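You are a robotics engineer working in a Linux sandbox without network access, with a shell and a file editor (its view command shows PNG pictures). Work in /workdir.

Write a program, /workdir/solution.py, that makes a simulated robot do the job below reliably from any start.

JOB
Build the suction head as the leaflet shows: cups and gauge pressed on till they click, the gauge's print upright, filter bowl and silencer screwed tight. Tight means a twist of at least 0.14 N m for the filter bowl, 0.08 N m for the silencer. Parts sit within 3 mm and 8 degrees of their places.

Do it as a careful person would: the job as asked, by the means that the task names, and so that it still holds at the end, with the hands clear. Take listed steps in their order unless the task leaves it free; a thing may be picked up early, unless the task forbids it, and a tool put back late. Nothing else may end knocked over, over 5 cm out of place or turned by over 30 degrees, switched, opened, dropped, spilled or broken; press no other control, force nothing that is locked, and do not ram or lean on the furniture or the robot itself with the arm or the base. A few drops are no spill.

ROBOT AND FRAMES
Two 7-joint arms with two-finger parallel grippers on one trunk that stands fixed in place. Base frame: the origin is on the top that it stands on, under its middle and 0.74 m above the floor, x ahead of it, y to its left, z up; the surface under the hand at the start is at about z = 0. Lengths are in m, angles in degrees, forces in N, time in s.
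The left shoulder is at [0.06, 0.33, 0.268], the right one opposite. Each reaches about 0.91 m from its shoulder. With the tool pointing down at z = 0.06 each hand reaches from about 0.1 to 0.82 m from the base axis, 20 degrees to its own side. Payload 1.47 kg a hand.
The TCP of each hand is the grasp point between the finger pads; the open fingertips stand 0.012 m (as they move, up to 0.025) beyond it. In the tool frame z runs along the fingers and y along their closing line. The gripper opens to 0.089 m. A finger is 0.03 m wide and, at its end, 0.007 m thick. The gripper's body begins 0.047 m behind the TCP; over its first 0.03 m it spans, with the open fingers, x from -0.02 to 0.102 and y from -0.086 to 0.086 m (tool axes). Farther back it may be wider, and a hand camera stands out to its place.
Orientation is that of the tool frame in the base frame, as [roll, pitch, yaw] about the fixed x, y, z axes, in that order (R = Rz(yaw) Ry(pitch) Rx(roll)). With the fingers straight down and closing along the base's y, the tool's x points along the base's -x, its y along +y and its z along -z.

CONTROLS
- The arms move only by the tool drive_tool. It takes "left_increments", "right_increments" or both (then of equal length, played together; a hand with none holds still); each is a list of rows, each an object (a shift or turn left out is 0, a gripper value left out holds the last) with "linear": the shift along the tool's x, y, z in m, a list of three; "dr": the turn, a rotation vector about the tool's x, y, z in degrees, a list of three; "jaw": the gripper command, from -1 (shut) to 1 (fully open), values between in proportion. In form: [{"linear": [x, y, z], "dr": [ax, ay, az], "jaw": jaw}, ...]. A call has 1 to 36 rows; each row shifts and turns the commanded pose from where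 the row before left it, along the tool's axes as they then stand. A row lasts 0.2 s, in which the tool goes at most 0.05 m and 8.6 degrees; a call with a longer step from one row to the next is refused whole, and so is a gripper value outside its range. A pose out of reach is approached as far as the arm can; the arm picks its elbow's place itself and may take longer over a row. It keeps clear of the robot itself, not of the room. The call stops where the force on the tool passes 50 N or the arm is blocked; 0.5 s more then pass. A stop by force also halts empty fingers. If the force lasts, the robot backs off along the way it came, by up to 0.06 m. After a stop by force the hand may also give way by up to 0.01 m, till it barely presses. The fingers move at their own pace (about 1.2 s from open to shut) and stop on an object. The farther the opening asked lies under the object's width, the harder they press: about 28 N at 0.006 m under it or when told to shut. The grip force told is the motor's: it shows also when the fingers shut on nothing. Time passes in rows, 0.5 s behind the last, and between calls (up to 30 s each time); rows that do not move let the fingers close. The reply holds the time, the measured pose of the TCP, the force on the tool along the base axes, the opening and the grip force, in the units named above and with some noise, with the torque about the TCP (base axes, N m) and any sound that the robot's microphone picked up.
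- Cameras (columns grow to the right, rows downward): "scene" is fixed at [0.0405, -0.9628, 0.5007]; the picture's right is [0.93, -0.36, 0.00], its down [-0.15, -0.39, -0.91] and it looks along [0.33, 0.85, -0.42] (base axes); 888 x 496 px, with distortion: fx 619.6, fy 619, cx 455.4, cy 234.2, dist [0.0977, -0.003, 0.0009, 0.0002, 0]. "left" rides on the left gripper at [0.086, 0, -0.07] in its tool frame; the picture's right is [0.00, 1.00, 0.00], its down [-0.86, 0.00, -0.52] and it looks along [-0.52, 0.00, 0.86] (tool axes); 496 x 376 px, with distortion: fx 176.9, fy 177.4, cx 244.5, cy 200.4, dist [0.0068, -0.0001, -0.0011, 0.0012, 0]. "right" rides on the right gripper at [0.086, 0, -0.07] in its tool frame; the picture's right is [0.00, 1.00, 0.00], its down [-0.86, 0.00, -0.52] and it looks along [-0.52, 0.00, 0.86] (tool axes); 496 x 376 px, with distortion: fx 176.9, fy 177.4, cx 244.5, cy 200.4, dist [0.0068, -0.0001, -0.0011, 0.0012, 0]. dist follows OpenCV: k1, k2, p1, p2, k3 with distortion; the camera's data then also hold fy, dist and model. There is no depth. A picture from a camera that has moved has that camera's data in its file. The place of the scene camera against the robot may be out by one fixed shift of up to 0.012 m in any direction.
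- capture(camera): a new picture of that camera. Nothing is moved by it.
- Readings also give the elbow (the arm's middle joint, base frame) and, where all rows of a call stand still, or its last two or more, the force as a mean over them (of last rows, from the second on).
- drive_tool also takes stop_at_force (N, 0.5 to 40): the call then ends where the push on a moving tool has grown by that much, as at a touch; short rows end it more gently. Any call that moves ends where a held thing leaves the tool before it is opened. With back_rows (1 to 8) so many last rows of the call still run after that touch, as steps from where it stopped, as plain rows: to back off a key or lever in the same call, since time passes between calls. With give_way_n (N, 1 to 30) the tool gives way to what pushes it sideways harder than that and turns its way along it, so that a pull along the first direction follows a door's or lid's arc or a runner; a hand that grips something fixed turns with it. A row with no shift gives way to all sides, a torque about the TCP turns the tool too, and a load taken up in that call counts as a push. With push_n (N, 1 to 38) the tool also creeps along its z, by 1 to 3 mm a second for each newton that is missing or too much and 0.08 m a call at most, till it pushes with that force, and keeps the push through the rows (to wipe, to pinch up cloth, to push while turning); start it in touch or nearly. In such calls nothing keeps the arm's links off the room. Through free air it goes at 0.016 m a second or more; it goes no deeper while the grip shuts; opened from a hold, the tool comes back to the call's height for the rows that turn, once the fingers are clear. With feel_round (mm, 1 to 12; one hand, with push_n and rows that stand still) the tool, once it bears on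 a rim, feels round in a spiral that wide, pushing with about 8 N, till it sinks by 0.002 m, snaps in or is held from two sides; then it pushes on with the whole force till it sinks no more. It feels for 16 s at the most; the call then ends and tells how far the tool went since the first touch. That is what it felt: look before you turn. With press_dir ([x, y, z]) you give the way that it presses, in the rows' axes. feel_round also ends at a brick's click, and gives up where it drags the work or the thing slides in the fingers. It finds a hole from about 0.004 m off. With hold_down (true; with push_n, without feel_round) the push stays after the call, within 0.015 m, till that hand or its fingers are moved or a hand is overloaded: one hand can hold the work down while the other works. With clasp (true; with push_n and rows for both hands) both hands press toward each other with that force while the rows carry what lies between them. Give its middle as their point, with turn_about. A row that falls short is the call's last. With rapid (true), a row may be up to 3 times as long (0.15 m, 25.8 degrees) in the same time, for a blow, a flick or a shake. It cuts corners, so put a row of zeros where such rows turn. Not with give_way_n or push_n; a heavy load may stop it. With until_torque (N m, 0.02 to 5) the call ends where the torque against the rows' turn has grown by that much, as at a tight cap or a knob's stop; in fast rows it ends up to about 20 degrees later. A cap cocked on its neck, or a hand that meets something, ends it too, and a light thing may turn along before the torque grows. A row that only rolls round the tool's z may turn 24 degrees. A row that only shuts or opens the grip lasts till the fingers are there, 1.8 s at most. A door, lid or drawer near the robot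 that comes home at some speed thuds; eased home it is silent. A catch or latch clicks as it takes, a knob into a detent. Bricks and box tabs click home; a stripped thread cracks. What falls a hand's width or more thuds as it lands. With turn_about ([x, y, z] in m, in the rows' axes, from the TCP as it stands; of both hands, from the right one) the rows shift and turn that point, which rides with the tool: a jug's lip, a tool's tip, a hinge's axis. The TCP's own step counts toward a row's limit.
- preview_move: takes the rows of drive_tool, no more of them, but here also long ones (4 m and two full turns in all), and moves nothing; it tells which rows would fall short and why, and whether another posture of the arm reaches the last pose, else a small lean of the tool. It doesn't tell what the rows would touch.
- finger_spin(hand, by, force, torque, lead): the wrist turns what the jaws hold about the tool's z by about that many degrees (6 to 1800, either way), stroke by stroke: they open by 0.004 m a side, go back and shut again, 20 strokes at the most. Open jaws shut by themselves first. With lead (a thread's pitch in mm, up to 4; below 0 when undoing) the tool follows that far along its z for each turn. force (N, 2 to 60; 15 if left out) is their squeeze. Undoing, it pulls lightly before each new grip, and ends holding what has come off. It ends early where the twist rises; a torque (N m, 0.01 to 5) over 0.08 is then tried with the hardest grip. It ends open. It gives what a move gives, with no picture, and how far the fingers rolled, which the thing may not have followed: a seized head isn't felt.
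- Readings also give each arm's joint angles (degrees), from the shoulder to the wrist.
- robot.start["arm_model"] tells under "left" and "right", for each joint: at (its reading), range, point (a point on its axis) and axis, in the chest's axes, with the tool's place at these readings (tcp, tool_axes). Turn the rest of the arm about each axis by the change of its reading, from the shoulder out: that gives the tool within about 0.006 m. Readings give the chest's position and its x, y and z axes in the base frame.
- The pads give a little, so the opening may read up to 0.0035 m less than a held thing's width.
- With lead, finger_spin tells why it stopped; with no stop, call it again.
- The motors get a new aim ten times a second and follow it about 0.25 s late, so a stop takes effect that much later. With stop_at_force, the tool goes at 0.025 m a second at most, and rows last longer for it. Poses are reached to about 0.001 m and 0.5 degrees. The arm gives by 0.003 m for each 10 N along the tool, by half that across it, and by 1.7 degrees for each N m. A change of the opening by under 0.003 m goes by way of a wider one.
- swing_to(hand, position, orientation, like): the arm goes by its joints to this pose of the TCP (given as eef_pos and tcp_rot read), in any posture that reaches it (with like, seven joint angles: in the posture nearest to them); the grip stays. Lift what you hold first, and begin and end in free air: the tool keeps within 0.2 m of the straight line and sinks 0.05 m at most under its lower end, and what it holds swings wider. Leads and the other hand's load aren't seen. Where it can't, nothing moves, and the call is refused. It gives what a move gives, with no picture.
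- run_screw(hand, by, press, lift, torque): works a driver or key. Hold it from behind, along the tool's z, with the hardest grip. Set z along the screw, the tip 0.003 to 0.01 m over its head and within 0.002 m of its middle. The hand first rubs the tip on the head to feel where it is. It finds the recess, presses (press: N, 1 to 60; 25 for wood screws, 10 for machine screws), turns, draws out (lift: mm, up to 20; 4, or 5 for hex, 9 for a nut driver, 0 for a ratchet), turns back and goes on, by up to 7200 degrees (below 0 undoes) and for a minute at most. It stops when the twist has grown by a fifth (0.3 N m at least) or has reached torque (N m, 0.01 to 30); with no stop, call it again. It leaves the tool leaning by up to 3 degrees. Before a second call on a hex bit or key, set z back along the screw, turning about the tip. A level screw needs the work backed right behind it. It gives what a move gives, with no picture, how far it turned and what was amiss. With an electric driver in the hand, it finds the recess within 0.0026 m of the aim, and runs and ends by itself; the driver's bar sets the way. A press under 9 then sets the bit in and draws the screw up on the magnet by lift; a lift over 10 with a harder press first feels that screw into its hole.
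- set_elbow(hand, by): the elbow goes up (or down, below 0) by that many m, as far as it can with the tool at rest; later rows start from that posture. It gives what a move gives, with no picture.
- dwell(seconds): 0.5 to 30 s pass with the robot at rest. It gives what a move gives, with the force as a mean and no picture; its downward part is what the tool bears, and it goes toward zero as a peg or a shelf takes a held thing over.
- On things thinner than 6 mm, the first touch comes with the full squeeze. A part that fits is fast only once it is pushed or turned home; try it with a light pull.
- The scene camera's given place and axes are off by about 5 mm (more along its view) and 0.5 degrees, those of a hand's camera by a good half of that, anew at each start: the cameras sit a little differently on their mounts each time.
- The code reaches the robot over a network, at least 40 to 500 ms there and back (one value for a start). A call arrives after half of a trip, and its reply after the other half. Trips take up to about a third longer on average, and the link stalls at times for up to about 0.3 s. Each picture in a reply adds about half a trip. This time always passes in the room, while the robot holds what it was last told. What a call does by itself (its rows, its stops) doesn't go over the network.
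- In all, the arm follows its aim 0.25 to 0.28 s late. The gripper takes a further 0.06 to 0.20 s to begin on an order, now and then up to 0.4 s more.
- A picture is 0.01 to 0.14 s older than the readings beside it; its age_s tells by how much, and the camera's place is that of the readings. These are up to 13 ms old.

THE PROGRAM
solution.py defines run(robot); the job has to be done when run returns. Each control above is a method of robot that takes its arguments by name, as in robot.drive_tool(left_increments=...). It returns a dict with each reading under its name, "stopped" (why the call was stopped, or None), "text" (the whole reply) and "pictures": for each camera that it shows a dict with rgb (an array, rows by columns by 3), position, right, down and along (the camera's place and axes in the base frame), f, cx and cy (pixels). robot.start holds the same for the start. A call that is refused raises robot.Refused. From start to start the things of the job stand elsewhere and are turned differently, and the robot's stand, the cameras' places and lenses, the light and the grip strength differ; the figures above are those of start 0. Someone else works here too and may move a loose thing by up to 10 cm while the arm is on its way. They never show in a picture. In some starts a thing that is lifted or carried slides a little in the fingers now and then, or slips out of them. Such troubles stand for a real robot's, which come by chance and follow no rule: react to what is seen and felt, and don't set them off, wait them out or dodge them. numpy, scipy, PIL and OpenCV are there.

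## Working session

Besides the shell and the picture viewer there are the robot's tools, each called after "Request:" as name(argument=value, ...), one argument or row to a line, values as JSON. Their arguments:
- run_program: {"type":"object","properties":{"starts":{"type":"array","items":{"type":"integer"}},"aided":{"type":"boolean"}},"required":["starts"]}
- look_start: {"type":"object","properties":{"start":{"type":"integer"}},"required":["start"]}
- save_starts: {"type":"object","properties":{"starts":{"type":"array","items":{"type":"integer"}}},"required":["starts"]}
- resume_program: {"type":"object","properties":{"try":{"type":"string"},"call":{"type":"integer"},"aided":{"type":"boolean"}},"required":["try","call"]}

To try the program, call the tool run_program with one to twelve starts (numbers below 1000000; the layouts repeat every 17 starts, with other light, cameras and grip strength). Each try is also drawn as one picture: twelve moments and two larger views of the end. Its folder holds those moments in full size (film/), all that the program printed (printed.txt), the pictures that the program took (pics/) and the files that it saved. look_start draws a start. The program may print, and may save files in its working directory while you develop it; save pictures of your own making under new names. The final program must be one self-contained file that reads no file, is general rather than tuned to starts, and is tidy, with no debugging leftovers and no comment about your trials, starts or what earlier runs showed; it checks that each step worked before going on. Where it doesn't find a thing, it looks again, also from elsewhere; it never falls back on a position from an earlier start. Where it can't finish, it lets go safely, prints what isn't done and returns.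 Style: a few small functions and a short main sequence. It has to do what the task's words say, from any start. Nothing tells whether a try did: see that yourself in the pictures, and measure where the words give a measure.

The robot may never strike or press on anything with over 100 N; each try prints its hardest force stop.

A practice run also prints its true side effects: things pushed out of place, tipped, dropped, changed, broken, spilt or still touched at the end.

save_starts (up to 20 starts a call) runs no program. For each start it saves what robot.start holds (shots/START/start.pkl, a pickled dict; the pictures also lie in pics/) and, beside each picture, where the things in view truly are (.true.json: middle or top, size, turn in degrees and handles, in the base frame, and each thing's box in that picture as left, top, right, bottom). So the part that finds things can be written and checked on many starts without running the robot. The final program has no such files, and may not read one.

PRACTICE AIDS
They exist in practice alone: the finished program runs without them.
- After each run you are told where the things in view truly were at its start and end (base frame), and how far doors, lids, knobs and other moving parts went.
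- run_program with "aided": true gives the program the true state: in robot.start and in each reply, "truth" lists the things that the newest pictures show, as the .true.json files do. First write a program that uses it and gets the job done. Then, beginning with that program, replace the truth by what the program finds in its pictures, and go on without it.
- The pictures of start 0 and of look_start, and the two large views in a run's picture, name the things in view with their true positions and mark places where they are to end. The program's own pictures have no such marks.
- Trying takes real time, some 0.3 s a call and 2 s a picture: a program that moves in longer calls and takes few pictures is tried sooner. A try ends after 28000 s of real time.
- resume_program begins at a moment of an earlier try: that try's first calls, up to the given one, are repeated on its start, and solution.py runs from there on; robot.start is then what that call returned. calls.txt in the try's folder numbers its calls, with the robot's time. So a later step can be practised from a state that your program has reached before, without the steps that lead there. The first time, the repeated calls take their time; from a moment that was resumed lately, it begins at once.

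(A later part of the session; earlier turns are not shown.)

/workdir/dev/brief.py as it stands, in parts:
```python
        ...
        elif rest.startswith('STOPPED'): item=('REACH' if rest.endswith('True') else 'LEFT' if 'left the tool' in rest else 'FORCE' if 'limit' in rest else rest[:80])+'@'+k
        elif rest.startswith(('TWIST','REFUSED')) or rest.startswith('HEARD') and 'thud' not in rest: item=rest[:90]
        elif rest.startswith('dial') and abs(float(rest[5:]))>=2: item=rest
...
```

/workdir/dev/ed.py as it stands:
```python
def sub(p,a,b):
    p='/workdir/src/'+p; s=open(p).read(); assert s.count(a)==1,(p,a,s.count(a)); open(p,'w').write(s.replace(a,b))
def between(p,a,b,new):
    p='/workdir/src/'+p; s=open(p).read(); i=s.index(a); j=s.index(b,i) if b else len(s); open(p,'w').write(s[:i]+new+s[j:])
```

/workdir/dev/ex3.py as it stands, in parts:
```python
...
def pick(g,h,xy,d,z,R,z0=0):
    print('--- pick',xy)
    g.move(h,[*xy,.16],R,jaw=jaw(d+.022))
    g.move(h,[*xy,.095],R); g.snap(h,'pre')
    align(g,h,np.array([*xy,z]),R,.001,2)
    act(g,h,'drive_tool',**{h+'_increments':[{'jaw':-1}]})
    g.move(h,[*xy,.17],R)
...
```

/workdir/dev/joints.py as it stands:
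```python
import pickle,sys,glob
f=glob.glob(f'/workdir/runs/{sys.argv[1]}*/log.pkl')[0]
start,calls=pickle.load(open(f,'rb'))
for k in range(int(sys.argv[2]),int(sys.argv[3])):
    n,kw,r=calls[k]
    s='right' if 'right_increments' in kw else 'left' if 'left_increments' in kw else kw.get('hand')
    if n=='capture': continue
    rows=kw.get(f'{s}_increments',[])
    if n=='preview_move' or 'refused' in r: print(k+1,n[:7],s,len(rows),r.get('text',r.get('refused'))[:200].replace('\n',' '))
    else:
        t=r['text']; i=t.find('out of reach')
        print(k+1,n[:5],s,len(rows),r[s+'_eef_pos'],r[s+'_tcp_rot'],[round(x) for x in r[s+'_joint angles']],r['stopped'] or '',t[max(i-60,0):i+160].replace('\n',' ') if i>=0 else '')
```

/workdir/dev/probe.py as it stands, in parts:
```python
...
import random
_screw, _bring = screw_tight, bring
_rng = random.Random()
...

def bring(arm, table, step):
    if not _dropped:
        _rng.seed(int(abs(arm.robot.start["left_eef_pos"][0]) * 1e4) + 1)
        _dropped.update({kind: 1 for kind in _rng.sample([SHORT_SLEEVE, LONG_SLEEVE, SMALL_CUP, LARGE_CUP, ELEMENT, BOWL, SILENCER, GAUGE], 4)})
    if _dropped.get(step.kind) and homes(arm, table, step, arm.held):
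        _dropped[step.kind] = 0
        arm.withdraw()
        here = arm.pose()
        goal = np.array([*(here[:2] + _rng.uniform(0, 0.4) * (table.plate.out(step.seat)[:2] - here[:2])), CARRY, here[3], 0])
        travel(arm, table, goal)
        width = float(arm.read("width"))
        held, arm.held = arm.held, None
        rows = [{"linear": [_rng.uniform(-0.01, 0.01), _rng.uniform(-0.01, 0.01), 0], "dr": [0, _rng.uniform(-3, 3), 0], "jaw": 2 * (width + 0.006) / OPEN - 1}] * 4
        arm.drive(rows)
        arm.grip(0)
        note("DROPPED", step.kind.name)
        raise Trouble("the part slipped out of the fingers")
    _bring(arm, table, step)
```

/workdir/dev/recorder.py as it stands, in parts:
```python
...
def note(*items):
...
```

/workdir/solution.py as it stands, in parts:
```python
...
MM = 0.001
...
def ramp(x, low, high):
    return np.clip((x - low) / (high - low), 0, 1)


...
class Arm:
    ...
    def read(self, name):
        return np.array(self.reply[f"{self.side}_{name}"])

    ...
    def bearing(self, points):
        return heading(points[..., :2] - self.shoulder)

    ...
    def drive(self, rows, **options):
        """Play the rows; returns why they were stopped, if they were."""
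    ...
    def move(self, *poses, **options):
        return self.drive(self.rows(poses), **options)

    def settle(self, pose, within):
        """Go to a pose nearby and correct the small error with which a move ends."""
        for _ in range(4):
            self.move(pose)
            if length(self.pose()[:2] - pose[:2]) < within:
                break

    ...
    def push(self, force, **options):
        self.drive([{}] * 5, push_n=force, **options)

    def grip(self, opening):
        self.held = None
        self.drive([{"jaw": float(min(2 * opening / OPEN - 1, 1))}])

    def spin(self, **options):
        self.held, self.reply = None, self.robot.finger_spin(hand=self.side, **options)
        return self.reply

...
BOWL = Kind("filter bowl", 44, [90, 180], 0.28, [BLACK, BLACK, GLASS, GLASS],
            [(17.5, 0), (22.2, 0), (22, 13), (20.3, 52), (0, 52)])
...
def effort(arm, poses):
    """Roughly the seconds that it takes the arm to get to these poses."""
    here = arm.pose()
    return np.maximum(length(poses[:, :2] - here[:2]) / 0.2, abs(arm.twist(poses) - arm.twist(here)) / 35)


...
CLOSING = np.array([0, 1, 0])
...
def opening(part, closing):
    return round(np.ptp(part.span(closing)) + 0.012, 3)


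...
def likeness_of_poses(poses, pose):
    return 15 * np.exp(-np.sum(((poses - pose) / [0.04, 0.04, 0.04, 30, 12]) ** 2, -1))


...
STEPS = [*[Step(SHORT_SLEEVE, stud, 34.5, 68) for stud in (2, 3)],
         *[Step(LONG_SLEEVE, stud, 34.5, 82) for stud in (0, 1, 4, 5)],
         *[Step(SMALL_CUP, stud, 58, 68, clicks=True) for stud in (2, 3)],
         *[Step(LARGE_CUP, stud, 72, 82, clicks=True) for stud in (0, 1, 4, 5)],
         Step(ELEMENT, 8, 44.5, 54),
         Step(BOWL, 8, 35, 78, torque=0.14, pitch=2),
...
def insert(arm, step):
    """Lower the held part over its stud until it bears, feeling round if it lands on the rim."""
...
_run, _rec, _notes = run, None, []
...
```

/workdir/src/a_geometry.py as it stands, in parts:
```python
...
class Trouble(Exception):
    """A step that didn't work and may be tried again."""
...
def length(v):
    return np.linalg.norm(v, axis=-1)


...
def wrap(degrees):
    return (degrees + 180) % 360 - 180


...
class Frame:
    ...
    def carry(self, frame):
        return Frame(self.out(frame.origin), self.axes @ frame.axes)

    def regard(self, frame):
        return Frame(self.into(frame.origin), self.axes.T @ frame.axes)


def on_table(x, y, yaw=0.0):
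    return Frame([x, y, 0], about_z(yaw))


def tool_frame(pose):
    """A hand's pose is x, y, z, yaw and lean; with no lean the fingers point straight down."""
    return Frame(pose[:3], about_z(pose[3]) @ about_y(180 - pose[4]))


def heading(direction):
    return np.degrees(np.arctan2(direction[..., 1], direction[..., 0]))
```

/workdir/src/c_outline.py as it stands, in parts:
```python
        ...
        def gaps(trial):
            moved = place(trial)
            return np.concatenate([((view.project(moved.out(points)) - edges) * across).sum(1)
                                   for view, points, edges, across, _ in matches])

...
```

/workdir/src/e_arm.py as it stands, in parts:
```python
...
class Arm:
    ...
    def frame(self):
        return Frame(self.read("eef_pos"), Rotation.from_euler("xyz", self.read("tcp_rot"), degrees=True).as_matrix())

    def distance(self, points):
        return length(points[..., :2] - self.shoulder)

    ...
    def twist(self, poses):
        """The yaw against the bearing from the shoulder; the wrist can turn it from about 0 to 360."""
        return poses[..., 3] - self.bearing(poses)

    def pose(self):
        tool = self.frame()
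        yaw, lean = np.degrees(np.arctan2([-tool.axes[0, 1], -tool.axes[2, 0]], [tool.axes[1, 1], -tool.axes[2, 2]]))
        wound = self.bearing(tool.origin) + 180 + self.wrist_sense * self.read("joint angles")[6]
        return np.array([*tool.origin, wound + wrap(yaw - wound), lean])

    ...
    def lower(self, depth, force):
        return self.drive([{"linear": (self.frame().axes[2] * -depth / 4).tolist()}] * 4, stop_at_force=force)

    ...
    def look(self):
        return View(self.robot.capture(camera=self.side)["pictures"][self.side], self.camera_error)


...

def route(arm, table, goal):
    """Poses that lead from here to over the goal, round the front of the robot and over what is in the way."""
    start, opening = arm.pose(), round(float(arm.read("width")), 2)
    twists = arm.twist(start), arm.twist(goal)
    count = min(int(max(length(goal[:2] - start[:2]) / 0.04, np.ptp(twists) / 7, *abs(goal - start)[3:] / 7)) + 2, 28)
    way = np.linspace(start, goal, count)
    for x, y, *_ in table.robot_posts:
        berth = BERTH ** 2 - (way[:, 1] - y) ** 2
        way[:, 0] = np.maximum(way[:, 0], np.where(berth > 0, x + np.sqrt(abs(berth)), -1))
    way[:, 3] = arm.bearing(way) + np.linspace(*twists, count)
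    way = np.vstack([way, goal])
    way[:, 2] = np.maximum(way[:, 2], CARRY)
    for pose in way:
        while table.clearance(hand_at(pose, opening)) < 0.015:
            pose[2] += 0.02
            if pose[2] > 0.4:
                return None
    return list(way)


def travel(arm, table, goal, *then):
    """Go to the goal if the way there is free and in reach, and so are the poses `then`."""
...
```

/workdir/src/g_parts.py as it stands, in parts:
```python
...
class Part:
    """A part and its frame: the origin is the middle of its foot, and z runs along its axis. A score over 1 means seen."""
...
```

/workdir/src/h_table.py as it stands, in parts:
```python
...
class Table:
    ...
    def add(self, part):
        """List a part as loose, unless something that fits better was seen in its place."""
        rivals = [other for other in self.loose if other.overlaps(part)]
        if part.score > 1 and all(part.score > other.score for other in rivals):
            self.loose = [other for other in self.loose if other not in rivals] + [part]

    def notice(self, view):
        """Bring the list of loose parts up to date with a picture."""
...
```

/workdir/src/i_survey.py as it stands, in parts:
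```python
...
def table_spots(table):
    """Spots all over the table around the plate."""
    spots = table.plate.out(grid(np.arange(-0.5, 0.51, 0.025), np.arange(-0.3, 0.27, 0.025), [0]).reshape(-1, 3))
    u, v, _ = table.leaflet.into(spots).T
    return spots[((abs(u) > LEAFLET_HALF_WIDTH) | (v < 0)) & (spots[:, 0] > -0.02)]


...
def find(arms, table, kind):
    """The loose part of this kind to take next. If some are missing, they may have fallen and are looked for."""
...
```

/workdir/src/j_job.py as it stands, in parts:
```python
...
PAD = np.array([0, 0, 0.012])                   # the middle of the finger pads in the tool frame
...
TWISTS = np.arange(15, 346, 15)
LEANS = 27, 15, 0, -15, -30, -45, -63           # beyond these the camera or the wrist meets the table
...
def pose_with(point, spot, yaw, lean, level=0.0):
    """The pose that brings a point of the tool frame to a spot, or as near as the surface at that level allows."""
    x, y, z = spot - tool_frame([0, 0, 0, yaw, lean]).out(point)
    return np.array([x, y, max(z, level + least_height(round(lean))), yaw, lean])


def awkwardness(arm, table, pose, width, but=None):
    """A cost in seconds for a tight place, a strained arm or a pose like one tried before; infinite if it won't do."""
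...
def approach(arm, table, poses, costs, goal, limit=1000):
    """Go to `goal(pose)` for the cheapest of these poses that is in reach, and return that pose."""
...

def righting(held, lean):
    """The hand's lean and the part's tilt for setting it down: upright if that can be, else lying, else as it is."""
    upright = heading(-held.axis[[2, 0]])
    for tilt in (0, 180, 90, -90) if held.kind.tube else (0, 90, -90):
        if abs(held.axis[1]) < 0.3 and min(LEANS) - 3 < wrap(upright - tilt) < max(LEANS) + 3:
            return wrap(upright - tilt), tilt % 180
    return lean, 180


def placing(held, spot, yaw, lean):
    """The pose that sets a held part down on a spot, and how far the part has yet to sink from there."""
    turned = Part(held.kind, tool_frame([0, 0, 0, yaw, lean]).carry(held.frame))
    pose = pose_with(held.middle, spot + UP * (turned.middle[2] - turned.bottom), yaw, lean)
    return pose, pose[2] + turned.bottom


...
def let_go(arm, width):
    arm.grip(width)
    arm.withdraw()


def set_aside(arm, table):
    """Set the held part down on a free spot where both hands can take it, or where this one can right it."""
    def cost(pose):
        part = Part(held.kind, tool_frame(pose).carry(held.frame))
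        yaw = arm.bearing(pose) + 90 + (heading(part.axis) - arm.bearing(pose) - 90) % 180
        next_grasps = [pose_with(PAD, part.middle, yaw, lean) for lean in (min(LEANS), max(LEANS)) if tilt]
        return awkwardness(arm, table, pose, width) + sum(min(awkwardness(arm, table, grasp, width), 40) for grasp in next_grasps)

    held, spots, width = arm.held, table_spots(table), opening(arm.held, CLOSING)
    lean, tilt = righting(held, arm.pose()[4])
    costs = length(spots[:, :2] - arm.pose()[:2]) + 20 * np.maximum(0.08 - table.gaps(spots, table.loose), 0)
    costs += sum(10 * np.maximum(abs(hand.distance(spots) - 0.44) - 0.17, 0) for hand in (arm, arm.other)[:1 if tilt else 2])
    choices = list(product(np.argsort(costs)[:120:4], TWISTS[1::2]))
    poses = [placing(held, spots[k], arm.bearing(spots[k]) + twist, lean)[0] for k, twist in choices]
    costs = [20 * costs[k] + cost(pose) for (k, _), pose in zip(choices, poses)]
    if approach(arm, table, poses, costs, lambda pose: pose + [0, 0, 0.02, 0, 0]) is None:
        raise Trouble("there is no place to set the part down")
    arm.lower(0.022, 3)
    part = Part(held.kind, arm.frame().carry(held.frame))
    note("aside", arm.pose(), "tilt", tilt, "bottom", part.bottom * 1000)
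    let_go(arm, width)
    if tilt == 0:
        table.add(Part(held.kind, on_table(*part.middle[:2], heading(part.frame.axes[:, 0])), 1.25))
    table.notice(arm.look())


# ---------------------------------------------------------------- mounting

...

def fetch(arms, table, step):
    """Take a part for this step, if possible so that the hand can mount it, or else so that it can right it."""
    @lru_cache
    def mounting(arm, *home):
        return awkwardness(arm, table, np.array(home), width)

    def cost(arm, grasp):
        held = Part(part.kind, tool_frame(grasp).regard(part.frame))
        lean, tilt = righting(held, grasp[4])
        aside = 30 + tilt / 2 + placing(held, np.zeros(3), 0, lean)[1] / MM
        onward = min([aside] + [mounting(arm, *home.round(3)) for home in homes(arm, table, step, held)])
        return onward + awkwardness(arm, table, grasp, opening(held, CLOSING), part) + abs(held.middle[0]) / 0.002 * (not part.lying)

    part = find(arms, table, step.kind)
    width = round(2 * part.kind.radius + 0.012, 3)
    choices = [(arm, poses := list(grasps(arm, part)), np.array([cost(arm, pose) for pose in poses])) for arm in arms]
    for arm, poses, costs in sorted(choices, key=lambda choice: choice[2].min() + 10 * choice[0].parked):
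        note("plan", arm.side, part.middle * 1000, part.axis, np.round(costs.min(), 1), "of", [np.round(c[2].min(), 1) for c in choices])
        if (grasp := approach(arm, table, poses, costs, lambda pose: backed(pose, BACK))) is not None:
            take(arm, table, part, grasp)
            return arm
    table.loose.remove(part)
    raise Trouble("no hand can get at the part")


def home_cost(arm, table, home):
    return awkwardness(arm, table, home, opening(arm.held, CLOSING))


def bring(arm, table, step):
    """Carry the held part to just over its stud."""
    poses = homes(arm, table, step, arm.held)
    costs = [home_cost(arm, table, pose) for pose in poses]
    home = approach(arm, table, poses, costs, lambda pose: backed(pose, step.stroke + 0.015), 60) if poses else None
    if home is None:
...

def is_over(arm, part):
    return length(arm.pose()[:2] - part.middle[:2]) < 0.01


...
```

```bash
cd /workdir; sed -n '/^250 /,/^300 /p' runs/018_start13/notes.txt | cut -c1-200; python dev/joints.py 018_start13 276 300 | cut -c1-260
```

```text
250 485s STEP small cup [-55.0, 35.0, 58.0]
250 485s plan left [191.44, 78.31, 14.85] [0.0, 0.0, 1.0] 0.0 of [np.float64(0.0), np.float64(0.0)]
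254 490s close small cup [191.0, 78.22, 0.0] [0.0, 0.0, 1.0] score 3.07 shift [-0.446, -0.092, 0.0]
257 496s grasp left [0.191, 0.078, 0.03, 42.575, 0.0] off [0.302, -0.415, 0.3] width 28.8 30.0
261 501s HEARD thud
262 503s DROPPED small cup
262 503s TROUBLE the part slipped out of the fingers
263 503s search [(array([ 432.33872309, -379.85294956,   14.85      ]), np.float64(1.0), np.float64(2.7793549060774243))]
266 507s search [(array([ 432.33872309, -379.85294956,   14.85      ]), np.float64(1.0), np.float64(2.7793549060774243)), (array([238.39329315, 229.98229895,  13.21459917]), np.float64(0.1736481776669
266 507s plan left [238.39, 229.98, 13.21] [-0.472, 0.864, 0.174] 89.7 of [np.float64(89.7), np.float64(88.1)]
271 524s close small cup [245.94, 216.6, 10.64] [-0.477, 0.861, 0.174] score 2.82 shift [0.456, -0.594, 0.0]
274 531s grasp left [0.235, 0.236, 0.031, 298.991, -15.0] off [0.505, -0.228, 0.378] width 29.3 30.0
274 531s TROUBLE the part can't be mounted as it is held
278 539s aside [0.461, 0.408, 0.032, 340.392, -4.6] tilt 90 bottom 0.601
281 542s plan left [471.54, 404.63, 13.21] [-0.919, 0.353, 0.174] 34.2 of [np.float64(34.2), np.float64(124.5)]
285 547s close small cup [485.19, 399.35, 10.64] [-0.917, 0.358, 0.174] score 2.35 shift [0.023, 0.042, 0.0]
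288 553s grasp left [0.459, 0.409, 0.031, 338.671, 15.0] off [-1.04, 0.69, 0.58] width 29.1 30.0
288 553s TROUBLE the part can't be mounted as it is held
295 561s TROUBLE there is no place to set the part down
300 561s TROUBLE there is no place to set the part down
277 drive left 13 [0.461, 0.4071, 0.0514] [179.9, -4.6, 160.4] [-39, 11, 29, 138, -12, 38, 160]  
278 drive left 4 [0.4613, 0.4078, 0.0322] [179.9, -4.6, 160.4] [-38, 14, 27, 138, -16, 35, 162] stopped in row 4 (left hand): the force on the tool changed by as much as was asked; the commanded pose now lies on the row's line, as far along as the tool got 
279 drive left 1 [0.4613, 0.4078, 0.0321] [179.9, -4.6, 160.4] [-38, 14, 27, 138, -16, 35, 162]  
280 drive left 4 [0.4669, 0.4066, 0.176] [179.8, -4.5, 160.4] [-39, -5, 29, 130, 0, 58, 150]  
282 preview left 9 every row is in reach
283 drive left 7 [0.4412, 0.4149, 0.1031] [-179.7, 14.9, 159.0] [-34, -9, 20, 153, 28, 26, 121]  
284 drive left 1 [0.4413, 0.4149, 0.1034] [-179.8, 15.0, 159.0] [-34, -9, 20, 153, 28, 26, 121]  
286 drive left 1 [0.4509, 0.4132, 0.0636] [-179.7, 14.9, 159.0] [-32, 0, 20, 152, 29, 17, 120]  
287 drive left 1 [0.4583, 0.4101, 0.0316] [179.8, 14.8, 158.4] [-31, 8, 21, 151, 30, 10, 119]  
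288 drive left 1 [0.4582, 0.4101, 0.0316] [179.8, 14.8, 158.4] [-31, 8, 21, 151, 30, 10, 119]  
289 drive left 4 [0.4392, 0.4175, 0.175] [180.0, 15.1, 158.4] [-36, -20, 20, 149, 25, 41, 124]  
290 preview left 33 left hand would fall short: row 30, 31, 32, 33 (row 30: joint 5 at its end (1 is at the shoulder); short by 0.04 m and 0.0 degrees; another posture of the arm reaches the last pose)
291 preview left 33 left hand would fall short: row 19, 20, 21, 22, 23, 24, 25, 26, 27, 28, 29, 30, 31, 32, 33 (row 19: joint 2, 4 at its end (1 is at the shoulder); short by 0.006 m and 7.0 degrees; another posture of t
292 preview left 13 every row is in reach
293 drive left 13 [0.1601, 0.6959, 0.3513] [-179.9, 0.0, -165.1] [-66, -19, -7, 116, -2, 83, 122]  
294 swing left 0 [0.1603, 0.6958, 0.3513] [-179.9, 0.0, -165.2] [-73, -19, -1, 116, 0, 83, 120]  
295 preview left 33 left hand would fall short: row 17, 18, 19, 20, 21, 22, 23, 24, 25, 26, 27, 28, 29, 30, 31, 32, 33 (row 17: joint 2, 4 at its end (1 is at the shoulder); short by 0.015 m and 9.0 degrees; another post
296 preview left 33 left hand would fall short: row 30, 31, 32 (row 30: joint 5 at its end (1 is at the shoulder); short by 0.015 m and 0.0 degrees; another posture of the arm reaches the last pose)
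297 preview left 33 left hand would fall short: row 21, 22, 23, 24, 25, 26, 27, 28, 29, 30, 31, 32, 33 (row 21: joint 2, 4 at its end (1 is at the shoulder); short by 0.004 m and 1.0 degrees; another posture of the arm r
298 preview left 33 left hand would fall short: row 30, 31, 32 (row 30: joint 5 at its end (1 is at the shoulder); short by 0.014 m and 0.0 degrees; another posture of the arm reaches the last pose)
299 preview left 33 left hand would fall short: row 30, 31, 32 (row 30: joint 5 at its end (1 is at the shoulder); short by 0.006 m and 0.0 degrees; another posture of the arm reaches the last pose)
300 preview left 33 left hand would fall short: row 17, 18, 19, 20, 21, 22, 23, 24, 25, 26, 27, 28, 29, 30, 31, 32, 33 (row 17: joint 2, 4 at its end (1 is at the shoulder); short by 0.021 m and 12.0 degrees; another pos
```

```bash
cd /workdir; python - <<'E'
import pickle,numpy as np,glob
s,calls=pickle.load(open('runs/018_start12/log.pkl','rb'))
for k in range(463,474):
    n,kw,r=calls[k]
    side=kw.get('hand') or ('left' if 'left_increments' in kw else 'right')
    print(k+1,n,{a:b for a,b in kw.items() if 'incr' not in a},r[side+'_eef_pos'],r[side+'_tcp_rot'],r[side+'_joint angles'][6],r[side+'_contact_force'],r[side+'_ft_torque'],r[side+'_width'])
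    if n=='finger_spin': print([l for l in r['text'].split('\n') if not l.startswith(('left_','right_','chest'))])
# torque noise of the idle arm
for f in glob.glob('runs/018*/log.pkl')[:3]:
    s,calls=pickle.load(open(f,'rb'))
    T=np.array([r['left_ft_torque'] for n,kw,r in calls if 'right_increments' in kw and n=='drive_tool' and any('linear' in x for x in kw['right_increments'])])
    U=np.array([r['left_ft_torque'] for n,kw,r in calls if 'right_increments' in kw and n=='drive_tool' and kw['right_increments'][-2:]==[{},{}]])
    print(T.mean(0).round(3),T.std(0).round(3),len(U),U.std(0).round(3))
for f in glob.glob('runs/01[58]*/log.pkl'):
    s,calls=pickle.load(open(f,'rb'))
    print([(calls[k-1][2][kw['hand']+'_joint angles'][6],r[kw['hand']+'_joint angles'][6],r['fingers rolled'],kw['hand'][0]) for k,(n,kw,r) in enumerate(calls) if n=='finger_spin'])
E
```

```text
464 drive_tool {'push_n': 6} [0.3378, -0.1976, 0.0848] [180.0, 0.0, 115.8] -49.1 [-1.6, 1.2, 4.8] [0.01, 0.08, 0.03] 0.0215
465 drive_tool {} [0.3378, -0.1976, 0.0847] [180.0, 0.1, 115.7] -49.0 [0.6, 0.5, -0.3] [0.04, 0.01, 0.0] 0.0345
466 drive_tool {} [0.3376, -0.1986, 0.0825] [-179.9, 0.1, 115.7] -49.0 [0.5, -0.7, 0.4] [-0.05, 0.01, -0.01] 0.0345
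467 finger_spin {'hand': 'right', 'by': 1080, 'torque': 0.2, 'lead': 1.5} [0.3378, -0.1983, 0.0788] [-179.5, 0.3, -5.3] 29.4 [0.3, -0.4, -0.6] [0.01, 0.01, 0.0] 0.0323
['clock: 865.0', 'fingers rolled: 1033.0', 'strokes: 8', 'stopped: the twist at the wrist rose to the torque asked for']
468 drive_tool {} [0.3379, -0.1981, 0.0789] [-179.5, 0.3, -5.3] 29.4 [-0.5, 0.9, 0.5] [0.0, -0.01, -0.03] 0.022
469 drive_tool {} [0.3378, -0.1981, 0.0789] [-179.4, 0.2, -5.9] 29.9 [-0.1, 0.2, -0.1] [0.03, -0.05, 0.07] 0.022
470 drive_tool {} [0.3378, -0.1981, 0.0789] [-179.4, 0.2, -6.8] 30.8 [-1.0, 0.1, -0.5] [0.02, -0.03, 0.09] 0.022
471 drive_tool {} [0.3378, -0.1981, 0.0788] [-179.3, 0.1, -7.9] 31.8 [0.2, 0.4, -0.8] [0.02, -0.01, 0.07] 0.022
472 drive_tool {} [0.3377, -0.198, 0.0789] [-179.6, 0.1, -9.0] 33.2 [-0.4, 0.4, -0.2] [0.14, -0.04, 0.1] 0.022
473 drive_tool {} [0.3377, -0.198, 0.0789] [-179.6, 0.1, -9.9] 34.0 [-0.1, -0.7, 0.1] [0.05, 0.01, 0.08] 0.022
474 drive_tool {} [0.3377, -0.198, 0.0788] [-179.6, 0.1, -10.4] 34.5 [0.5, -0.2, 0.2] [-0.04, 0.0, -0.03] 0.0347
[0.    0.    0.001] [0.02 0.02 0.02] 27 [0.021 0.016 0.018]
[-0.     0.005 -0.   ] [0.02  0.02  0.021] 2 [0.015 0.01  0.005]
[ 0.001  0.004 -0.001] [0.02  0.019 0.019] 0 nan
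[(-65.2, 70.7, 870.0, 'r'), (51.6, 142.5, 1000.0, 'r'), (142.5, 16.6, 94.0, 'r')]
[(62.3, 20.1, 899.0, 'r'), (-3.7, 145.6, 1080.0, 'r'), (145.6, 152.2, 1.0, 'r')]
[(-1.1, 19.0, 884.0, 'r'), (28.7, 156.9, 1030.0, 'r'), (156.9, -25.7, 41.0, 'r')]
[(0.0, 44.5, 904.0, 'l'), (46.8, -70.9, 1036.0, 'l')]
[(-51.9, -2.8, 890.0, 'l'), (-0.8, 156.4, 1060.0, 'r'), (156.4, 25.9, 92.0, 'r')]
[]
[(-60.0, -16.0, 889.0, 'l'), (48.1, -123.2, 1080.0, 'l'), (-123.2, -129.5, 1.0, 'l')]
[(-140.2, -86.0, 870.0, 'l'), (104.9, -8.6, 1041.0, 'l')]
[]
[(-21.7, -25.1, 900.0, 'l'), (-49.0, 29.4, 1033.0, 'r')]
[(-1.1, -40.1, 908.0, 'r'), (59.4, 171.4, 1000.0, 'r'), (171.4, 102.4, 70.0, 'r')]
[(-61.9, -1.7, 900.0, 'l'), (18.3, -96.6, 1031.0, 'l')]
[(-71.4, 4.4, 954.0, 'l'), (97.3, 150.8, 970.0, 'r'), (150.8, 36.7, 93.0, 'r')]
numpy/_core/_methods.py:222: RuntimeWarning: Degrees of freedom <= 0 for slice
  ret = _var(a, axis=axis, dtype=dtype, out=out, ddof=ddof,
numpy/_core/_methods.py:180: RuntimeWarning: invalid value encountered in divide
  arrmean = um.true_divide(arrmean, div, out=arrmean,
numpy/_core/_methods.py:214: RuntimeWarning: invalid value encountered in scalar divide
  ret = ret.dtype.type(ret / rcount)
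```

```bash
cd /workdir; cat src/[a-z]_*.py > solution.py; cat >> solution.py <<'E'


STEPS[:] = STEPS[-3:-1]


def screw_tight(arm, step, seated):
    arm.push(6)
    width = opening(seated, CLOSING)
    arm.grip(width)
    here = arm.pose()
    arm.settle(np.array([*seated.middle[:2], *here[2:4], 0]), 0.0008)
    reply = arm.spin(by=780 if step.kind is BOWL else 930, torque=2.5 * step.torque, lead=step.pitch)
    print(step.kind.name, reply["fingers rolled"], reply["stopped"])
    pose = arm.pose()
    arm.move(np.array([*pose[:3], arm.bearing(pose) + 280, 0]))
    arm.grip(0)
    out, hard = [], 0
    for k in range(70):
        arm.drive([{"dr": [0, 0, 1.5], "linear": [0, 0, step.pitch * MM * 1.5 / 360]}] * 2 + [{}] * 2)
        out.append(round(float(arm.read("ft_torque")[2]), 2))
        hard += out[-1] > 2.6 * step.torque
        if hard > 12:
            break
    print(out, arm.read("grip_force"), arm.heard)
E
cat dev/recorder.py >> solution.py; python -c "import solution"
```

```text
(no output)
```

Request:
run_program(
  starts=[12,0],
  aided=true,
)

```text
start 12: the program ran to its end; ended at 469 s after 232 calls; force stops 0; side effects: none; picture: runs/019_start12/film.png
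truly, at the start (base frame, m): long spacer sleeve middle [0.248, 0.066, 0.019], turned -39.0 degrees; long spacer sleeve middle [0.291, -0.079, 0.019], turned -90.0 degrees; short spacer sleeve middle [0.496, 0.24, 0.012], turned -67.0 degrees; short spacer sleeve middle [0.545, 0.247, 0.012], turned 105.0 degrees; long spacer sleeve middle [0.356, 0.222, 0.019], turned -153.0 degrees; long spacer sleeve middle [0.376, 0.173, 0.019], turned -163.0 degrees; filter element middle [0.486, 0.074, 0.017], turned -167.0 degrees; large suction cup middle [0.347, -0.403, 0.015], turned -173.0 degrees; large suction cup middle [0.21, -0.123, 0.015], turned -115.0 degrees; large suction cup middle [0.429, -0.318, 0.015], turned -170.0 degrees; small suction cup middle [0.476, -0.16, 0.015], turned 15.0 degrees; small suction cup middle [0.164, -0.27, 0.015], turned -79.0 degrees; filter bowl middle [0.256, 0.332, 0.026], turned -60.0 degrees; silencer middle [0.213, -0.434, 0.023], turned 109.0 degrees; vacuum gauge middle [0.34, -0.305, 0.015], turned -159.0 degrees; leaflet middle [0.656, -0.008, 0.133], turned -89.0 degrees
truly, at the end (base frame, m): long spacer sleeve middle [0.248, 0.066, 0.019], turned -39.0 degrees; long spacer sleeve middle [0.291, -0.079, 0.019], turned -90.0 degrees; short spacer sleeve middle [0.496, 0.24, 0.012], turned -67.0 degrees; short spacer sleeve middle [0.545, 0.247, 0.012], turned 105.0 degrees; long spacer sleeve middle [0.356, 0.222, 0.019], turned -153.0 degrees; long spacer sleeve middle [0.376, 0.173, 0.019], turned -163.0 degrees; filter element middle [0.486, 0.074, 0.017], turned -167.0 degrees; large suction cup middle [0.347, -0.403, 0.015], turned -173.0 degrees; large suction cup middle [0.119, -0.45, 0.015], turned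 -72.0 degrees; large suction cup middle [0.21, -0.123, 0.015], turned -115.0 degrees; large suction cup middle [0.429, -0.318, 0.015], turned -170.0 degrees; small suction cup middle [0.476, -0.16, 0.015], turned 15.0 degrees; small suction cup middle [0.164, -0.27, 0.015], turned -79.0 degrees; filter bowl middle [0.398, -0.152, 0.061], turned -11.0 degrees; silencer middle [0.338, -0.198, 0.057], turned 139.0 degrees; vacuum gauge middle [0.34, -0.305, 0.015], turned -159.0 degrees
filter bowl 780.0 None
[0.01, 0.03, -0.01, 0.04, 0.03, -0.02, 0.03, 0.03, 0.01, 0.03, 0.01, 0.02, 0.05, 0.02, -0.02, 0.02, -0.02, 0.04, 0.01, 0.0, 0.02, 0.02, 0.01, 0.01, -0.02, 0.04, 0.02, -0.01, 0.03, 0.02, 0.04, 0.04, 0.11, 0.1, 0.13, 0.17, 0.23, 0.21, 0.21, 0.65, 0.83, 0.62, 0.65, 0.61, 0.44, 0.4, 0.32, 0.26, 0.65, 0.86, 0.66, 0.62, 0.6, 0.57] 28.0 
silencer 930.0 None
[0.01, 0.0, 0.03, 0.01, 0.04, 0.05, 0.03, -0.03, 0.04, 0.0, 0.0, 0.01, 0.02, 0.04, 0.0, 0.02, 0.01, -0.02, 0.02, 0.03, 0.02, -0.01, 0.03, -0.01, 0.03, 0.01, 0.02, 0.0, 0.02, -0.01, -0.04, 0.01, 0.04, 0.01, 0.01, 0.02, 0.02, 0.02, 0.0, 0.05, 0.01, -0.01, 0.05, 0.07, 0.06, 0.09, 0.1, 0.12, 0.09, 0.36, 0.42, 0.34, 0.29, 0.28, 0.31, 0.32, 0.34, 0.38, 0.33, 0.28, 0.3, 0.23] 28.2 
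The suction head is built.

start 0: the program ran to its end; ended at 539 s after 280 calls; force stops 0; side effects: none; picture: runs/019_start0/film.png
truly, at the start (base frame, m): long spacer sleeve middle [0.234, 0.383, 0.019], turned 68.0 degrees; long spacer sleeve middle [0.466, 0.215, 0.019], turned -138.0 degrees; short spacer sleeve middle [0.184, 0.297, 0.012], turned 101.0 degrees; short spacer sleeve middle [0.235, 0.101, 0.012], turned 17.0 degrees; long spacer sleeve middle [0.358, 0.281, 0.019], turned -35.0 degrees; long spacer sleeve middle [0.299, -0.002, 0.019], turned 129.0 degrees; filter element middle [0.483, 0.276, 0.017], turned 138.0 degrees; large suction cup middle [0.287, -0.316, 0.015], turned -86.0 degrees; large suction cup middle [0.496, -0.157, 0.015], turned -52.0 degrees; large suction cup middle [0.274, -0.071, 0.015], turned -24.0 degrees; large suction cup middle [0.249, -0.232, 0.015], turned -40.0 degrees; small suction cup middle [0.345, -0.322, 0.015], turned 99.0 degrees; small suction cup middle [0.35, -0.439, 0.015], turned 74.0 degrees; filter bowl middle [0.5, -0.065, 0.026], turned -110.0 degrees; silencer middle [0.318, -0.513, 0.023], turned -50.0 degrees; vacuum gauge middle [0.434, -0.238, 0.015], turned -1.0 degrees
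truly, at the end (base frame, m): long spacer sleeve middle [0.466, 0.215, 0.019], turned -138.0 degrees; short spacer sleeve middle [0.184, 0.297, 0.012], turned 101.0 degrees; short spacer sleeve middle [0.235, 0.101, 0.012], turned 17.0 degrees; long spacer sleeve middle [0.358, 0.281, 0.019], turned -35.0 degrees; long spacer sleeve middle [0.299, -0.002, 0.019], turned 129.0 degrees; filter element middle [0.483, 0.276, 0.017], turned 138.0 degrees; large suction cup middle [0.287, -0.316, 0.015], turned -86.0 degrees; large suction cup middle [0.496, -0.157, 0.015], turned -52.0 degrees; large suction cup middle [0.274, -0.071, 0.015], turned -24.0 degrees; large suction cup middle [0.249, -0.232, 0.015], turned -40.0 degrees; small suction cup middle [0.345, -0.322, 0.015], turned 99.0 degrees; small suction cup middle [0.35, -0.439, 0.015], turned 74.0 degrees; filter bowl middle [0.398, -0.152, 0.061], turned -155.0 degrees; silencer middle [0.338, -0.198, 0.057], turned 41.0 degrees; vacuum gauge middle [0.434, -0.238, 0.015], turned -1.0 degrees
filter bowl 780.0 None
[-0.01, 0.0, 0.04, -0.03, 0.03, 0.02, 0.0, -0.04, -0.02, 0.02, 0.05, -0.01, 0.01, 0.02, -0.02, 0.01, 0.01, 0.0, 0.01, -0.02, 0.03, 0.0, -0.02, 0.02, 0.03, 0.02, 0.03, 0.01, 0.04, -0.01, 0.01, 0.01, -0.01, 0.05, 0.01, -0.02, -0.03, 0.04, 0.01, 0.05, 0.01, -0.01, 0.03, 0.0, 0.0, 0.0, 0.0, 0.01, 0.0, 0.02, -0.01, 0.01, 0.03, 0.0, 0.02, 0.03, 0.02, 0.0, 0.01, 0.03, 0.02, 0.03, 0.05, 0.01, -0.02, 0.0, 0.03, 0.0, 0.0, 0.01] 27.3 
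silencer 930.0 None
[-0.02, -0.03, 0.01, 0.01, 0.02, -0.02, -0.02, 0.03, 0.01, 0.02, -0.02, 0.01, 0.02, 0.01, 0.0, 0.04, 0.03, -0.01, 0.04, 0.0, 0.01, 0.02, -0.01, 0.04, 0.01, 0.01, 0.0, -0.01, 0.01, 0.02, 0.05, 0.04, 0.02, -0.01, -0.02, 0.03, 0.01, 0.02, -0.05, -0.02, 0.01, 0.0, 0.0, -0.03, 0.04, 0.04, 0.04, 0.07, 0.09, 0.1, 0.11, 0.15, 0.15, 0.14, 0.26, 0.2, 0.12, 0.27, 0.27, 0.36, 0.3, 0.27, 0.21, 0.21, 0.19, 0.27, 0.31, 0.29, 0.3, 0.26] 28.2 
The suction head is built.
```

```bash
cd /workdir/dev && python - <<'E'
from ed import *
# measured tightening
sub('e_arm.py','''    def pose(self):
        tool = self.frame()''','''    def wrist(self):
        """How far the last joint is wound from its middle, in the sense of the yaw."""
        return self.wrist_sense * self.read("joint angles")[6]

    def pose(self):
        tool = self.frame()''')
sub('e_arm.py','''+ 180 + self.wrist_sense * self.read("joint angles")[6]''','''+ 180 + self.wrist()''')
between('j_job.py','def screw_tight(','def is_over(','''def tighten(arm, torque):
    """Turn on in small steps until the wrist measures well over this twist; returns whether it came to that."""
    arm.move(arm.pose() + [0, 0, 0, max(-110 - arm.wrist(), 0), 0])
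    arm.grip(0)
    twists = []
    for _ in range(15):
        arm.drive([{"dr": [0, 0, 1.5]}] * 2 + [{}] * 2)
        twists.append(arm.read("ft_torque")[2])
        if sum(twists[-3:]) / 3 > 1.7 * torque:
            note("TIGHT", np.array(twists))
            return True
    note("LOOSE", np.array(twists))
    return False


def screw_tight(arm, step, seated):
    """Turn the part about its own axis until it is tight; if it is so too soon or never, undo it."""
    arm.push(6)
    arm.grip(opening(seated, CLOSING))
    here, rolled = arm.pose(), 0
    arm.settle(np.array([*seated.middle[:2], *here[2:4], 0]), 0.0008)
    for by in 1260, 720:
        rolled += arm.spin(by=by, torque=2 * step.torque, lead=step.pitch)["fingers rolled"]
        note("spun", rolled, arm.reply["stopped"], arm.reply.get("heard"), (arm.pose() - here)[:3] * 1000)
        if tighten(arm, step.torque):
            if rolled / 360 * step.pitch > 3:
                return
            break
    arm.spin(by=-1440, lead=-step.pitch)
    arm.held = Part(step.kind, tool_frame(here).regard(seated.frame))
    raise Trouble("the thread doesn't take")


''')
# upright travel
between('e_arm.py','def route(','    for x, y, *_ in table.robot_posts','''def route(arm, table, goal):
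    """Poses that lead from here to over the goal, hand upright, round the front of the robot and over what is in the way."""
    start, opening = arm.pose(), round(float(arm.read("width")), 2)
    twists = arm.twist(start), arm.twist(goal)
    count = min(int(max(length(goal[:2] - start[:2]) / 0.04, np.ptp(twists) / 7, abs(goal - start)[3] / 7)) + 2, 28)
    way = np.linspace(start, goal, count) * [1, 1, 1, 1, 0]
''')
# fallback for setting down
between('j_job.py','def righting(','def placing(','''def rightings(held, lean):
    """Yield the hand's lean and the part's tilt for setting it down: upright if that can be, then lying, then as it is."""
    upright = heading(-held.axis[[2, 0]])
    for tilt in (0, 180, 90, -90) if held.kind.tube else (0, 90, -90):
        if abs(held.axis[1]) < 0.3 and min(LEANS) - 3 < wrap(upright - tilt) < max(LEANS) + 3:
            yield wrap(upright - tilt), tilt % 180
    yield lean, 180


''')
between('j_job.py','def set_aside(','# ---------------------------------------------------------------- mounting','''def go_to_free_spot(arm, table, lean, tilt):
    """Carry the held part to over a spot where both hands can take it, or where this one can right it."""
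    def cost(pose):
        part = Part(held.kind, tool_frame(pose).carry(held.frame))
        yaw = arm.bearing(pose) + 90 + (heading(part.axis) - arm.bearing(pose) - 90) % 180
        next_grasps = [pose_with(PAD, part.middle, yaw, lean) for lean in (min(LEANS), max(LEANS)) if tilt]
        return awkwardness(arm, table, pose, width) + sum(min(awkwardness(arm, table, grasp, width), 40) for grasp in next_grasps)

    held, spots, width = arm.held, table_spots(table), opening(arm.held, CLOSING)
    costs = length(spots[:, :2] - arm.pose()[:2]) + 20 * np.maximum(0.08 - table.gaps(spots, table.loose), 0)
    costs += sum(10 * np.maximum(abs(hand.distance(spots) - 0.44) - 0.17, 0) for hand in (arm, arm.other)[:1 if tilt else 2])
    choices = list(product(np.argsort(costs)[:120:4], TWISTS[1::2]))
    poses = [placing(held, spots[k], arm.bearing(spots[k]) + twist, lean)[0] for k, twist in choices]
    costs = [20 * costs[k] + cost(pose) for (k, _), pose in zip(choices, poses)]
    return approach(arm, table, poses, costs, lambda pose: pose + [0, 0, 0.02, 0, 0]) is not None


def set_aside(arm, table):
    """Set the held part down on a free spot, upright if that can be."""
    for lean, tilt in rightings(arm.held, arm.pose()[4]):
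        if go_to_free_spot(arm, table, lean, tilt):
            break
    else:
        raise Trouble("there is no place to set the part down")
    arm.lower(0.022, 3)
    part = Part(arm.held.kind, arm.frame().carry(arm.held.frame))
    note("aside", arm.pose(), "tilt", tilt, "bottom", part.bottom * 1000)
    let_go(arm, opening(arm.held, CLOSING))
    if tilt == 0:
        table.add(Part(part.kind, on_table(*part.middle[:2], heading(part.frame.axes[:, 0])), 1.25))
    table.notice(arm.look())


''')
sub('j_job.py','lean, tilt = righting(held, grasp[4])','lean, tilt = next(rightings(held, grasp[4]))')
# making room
sub('j_job.py','''def fetch(arms, table, step):
    """Take a part for this step, if possible so that the hand can mount it, or else so that it can right it."""''','''def pick(arms, table, step, part):
    """Take the part, if possible so that the hand can mount it, or else right it. Returns the arm, if one can."""''')
sub('j_job.py','''    part = find(arms, table, step.kind)
    width = round(2''','''    width = round(2''')
sub('j_job.py','''            return arm
    table.loose.remove(part)
    raise Trouble("no hand can get at the part")
''','''            return arm
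    return None


def fetch(arms, table, step):
    """Take a part for this step. If it is hemmed in, take a neighbour instead, to be set aside."""
    part = find(arms, table, step.kind)
    if arm := pick(arms, table, step, part):
        return arm
    neighbours = sorted(table.loose, key=lambda other: length(other.middle - part.middle))[1:]
    if not any(pick(arms, table, step, other) for other in neighbours if length(other.middle - part.middle) < 0.09):
        table.loose.remove(part)
    raise Trouble("no hand can get at the part")
''')
E
sed -i "s/'TWIST','REFUSED'/'TWIST','REFUSED','TIGHT','LOOSE'/" brief.py; cat r1.py | head -40; cd /workdir; sed -n '/^def route/,/^def travel/p' src/e_arm.py
```

```text
from load import *
import re,sys
src(globals(),'[a-j]')
run,k=sys.argv[1],int(sys.argv[2])
s,calls=pickle.load(open(f'/workdir/runs/{run}/log.pkl','rb'))
class R: start=s
arms=left,right=Arm(R,'left'),Arm(R,'right'); left.other,right.other=right,left
for a in arms:
    a.reply=[r for n,kw,r in calls[:k] if n=='drive_tool' and a.side+'_increments' in kw][-1]
    a.camera_error=np.zeros(6)
    print(a.side,a.pose(),a.read('joint angles'),a.read('elbow'))
views=[View(calls[i][2]['pictures'][calls[i][1]['camera']],np.zeros(6)) for i in (0,1)]
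_,*plate=best_match(views,PLATE[2],plate_template,range(0,360,3)); _,*leaf=best_match(views,0,leaflet_template,range(plate[2]-12,plate[2]+13,2))
T=Table(on_table(*plate),on_table(*leaf),arms)
print('clear at start',[T.clearance(a.frame().out(hand_points(OPEN))) for a in arms])
part=Part(LONG_SLEEVE,on_table(.1335,.255))
P=np.array(list(grasps(left,part))); C=np.array([awkwardness(left,T,p,.034) for p in P])
for i in np.argsort(C)[:10]:
    g=backed(P[i],BACK); w=route(left,T,g); print(P[i].round(3),C[i].round(1),None if w is None else len(w),T.clearance(tool_frame(g).out(hand_points(OPEN))).round(3))
for b in (75,95,55):
    spot=right.shoulder+ring(.38,0,np.radians(-b))[:2]; w=route(right,T,np.array([*spot,.3,-b+np.clip(right.twist(right.pose()),60,300),0])); print(None if w is None else len(w))
def route(arm, table, goal):
    """Poses that lead from here to over the goal, hand upright, round the front of the robot and over what is in the way."""
    start, opening = arm.pose(), round(float(arm.read("width")), 2)
    twists = arm.twist(start), arm.twist(goal)
    count = min(int(max(length(goal[:2] - start[:2]) / 0.04, np.ptp(twists) / 7, abs(goal - start)[3] / 7)) + 2, 28)
    way = np.linspace(start, goal, count) * [1, 1, 1, 1, 0]
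    for x, y, *_ in table.robot_posts:
        berth = BERTH ** 2 - (way[:, 1] - y) ** 2
        way[:, 0] = np.maximum(way[:, 0], np.where(berth > 0, x + np.sqrt(abs(berth)), -1))
    way[:, 3] = arm.bearing(way) + np.linspace(*twists, count)
    way = np.vstack([way, goal])
    way[:, 2] = np.maximum(way[:, 2], CARRY)
    for pose in way:
        while table.clearance(hand_at(pose, opening)) < 0.015:
            pose[2] += 0.02
            if pose[2] > 0.4:
                return None
    return list(way)


def travel(arm, table, goal, *then):
```

```bash
cd /workdir/dev && python - <<'E'
from ed import *
sub('e_arm.py','''np.ptp(twists) / 7, abs(goal - start)[3] / 7)) + 2, 28)
    way = np.linspace(start, goal, count) * [1, 1, 1, 1, 0]
''','''np.ptp(twists) / 7, *abs(goal - start)[3:] / 7)) + 2, 28)
    way, leaning = np.linspace(start, goal, count), ramp(np.arange(count), min(count - 1, 3), 0)
    way[:, 4] = start[4] * leaning + goal[4] * leaning[::-1]
''')
sub('e_arm.py','''"""Poses that lead from here to over the goal, hand upright, round the front of the robot and over what is in the way."""''','''"""Poses that lead to over the goal: with the hand upright, round the front of the robot and over what is in the way."""''')
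E
cat > replay.py <<'E'
"""replay RUN K: feed the logged replies to that run's own program up to call K; gives its arms and table"""
import pickle,importlib.util,sys,os
class Stop(BaseException): pass
def replay(run,K):
    start,calls=pickle.load(open(f'/workdir/runs/{run}/log.pkl','rb'))
    spec=importlib.util.spec_from_file_location('old',f'/workdir/runs/{run}/solution.py'); m=importlib.util.module_from_spec(spec); spec.loader.exec_module(m)
    class R:
        class Refused(Exception): pass
        k=0
        def __getattr__(s,name):
            def f(**kw):
                if R.k>=K: raise Stop
                n,_,r=calls[R.k]; R.k+=1
                assert n==name,(R.k,n,name)
                if 'refused' in r: raise R.Refused(r['refused'])
                return r
            return f
    R.start=start; got={}
    _m=m.mount
    def mount(arms,table,step): got.update(arms=arms,table=table,step=step); _m(arms,table,step)
    m.mount=mount
    try: m._run(R())
    except Stop: pass
    return m,got
E
cat > /tmp/t.py <<'E'
import sys; sys.path.insert(0,'/workdir/dev')
from replay import *
import numpy as np,re
m,g=replay('018_start13',289)
arm=g['arms'][0]; table=g['table']
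new=open('/workdir/src/e_arm.py').read(); new=new[new.index('def route('):new.index('def travel(')]
old_route=m.route; exec(new,m.__dict__); new_route=m.route
def approach(arm,table,poses,costs,goal,limit=1000):
    poses=np.array(poses); costs=costs+m.effort(arm,poses)
    for a in range(14):
        b=np.argmin(costs); G=goal(poses[b])
        print(poses[b].round(2),'twist %.0f r %.2f cost %.1f'%(arm.twist(poses[b]),arm.distance(poses[b]),costs[b]),old_route(arm,table,G) is not None,new_route(arm,table,G) is not None)
        costs+=m.likeness_of_poses(poses,poses[b]); costs[b]=np.inf
m.approach=approach
print(arm.pose())
try: m.set_aside(arm,table)
except m.Trouble as e: print(e)
E
cd /workdir; time python /tmp/t.py 2>&1 | tail -20
```

```text
[4.392e-01 4.175e-01 1.750e-01 3.384e+02 1.510e+01]
[ 1.3000e-01  1.1000e-01  3.0000e-02  1.7071e+02 -6.5200e+01] twist 243 r 0.23 cost 38.1 False False
[ 1.9000e-01 -1.8000e-01  3.0000e-02  1.0443e+02 -6.5200e+01] twist 180 r 0.53 cost 39.6 False True
[ 1.4000e-01 -8.0000e-02  3.0000e-02  1.0132e+02 -6.5200e+01] twist 180 r 0.42 cost 43.8 True True
[ 1.000e-01  8.000e-02  3.000e-02  1.635e+02 -6.520e+01] twist 243 r 0.25 cost 48.3 False False
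[ 1.5000e-01  1.5000e-01  3.0000e-02  1.8218e+02 -6.5200e+01] twist 244 r 0.20 cost 51.6 False True
[ 1.8000e-01 -1.9000e-01  3.0000e-02  1.6443e+02 -6.5200e+01] twist 241 r 0.53 cost 52.2 True True
[ 1.0000e-02  1.7000e-01  3.0000e-02  1.3708e+02 -6.5200e+01] twist 245 r 0.17 cost 53.7 False False
[ 1.000e-01  1.300e-01  3.000e-02  1.667e+02 -6.520e+01] twist 244 r 0.20 cost 56.6 False True
[ 2.1000e-01 -8.0000e-02  3.0000e-02  1.1064e+02 -6.5200e+01] twist 180 r 0.44 cost 58.6 True True
[ 1.3000e-01  1.3000e-01  3.0000e-02  1.7304e+02 -6.5200e+01] twist 244 r 0.21 cost 71.7 False True
[ 2.1000e-01 -6.0000e-02  3.0000e-02  1.1182e+02 -6.5200e+01] twist 180 r 0.41 cost 78.5 True True
[ 4.000e-01  3.000e-01  3.000e-02  8.157e+01 -6.520e+01] twist 87 r 0.34 cost 82.2 True True
[ 0.0000e+00  1.6000e-01  3.0000e-02  1.6708e+02 -6.5200e+01] twist 275 r 0.18 cost 82.4 False False
[ 1.9000e-01  9.0000e-02  3.0000e-02  2.4099e+02 -6.5200e+01] twist 303 r 0.27 cost 85.5 True True
there is no place to set the part down
real	1m5.427s
user	1m6.385s
sys	0m1.514s
```

```bash
cd /workdir; python - <<'E'
s=open('dev/probe.py').read()
i,j=s.index('def screw_tight'),s.index('def bring')
open('dev/probe.py','w').write((s[:i]+s[j:]).replace('_screw, _bring = screw_tight, bring','_bring = bring'))
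E
cat src/[a-z]_*.py dev/probe.py dev/recorder.py > solution.py; python -c "import solution"; python -m pyflakes solution.py 2>/dev/null | head
```

```text
(no output)
```

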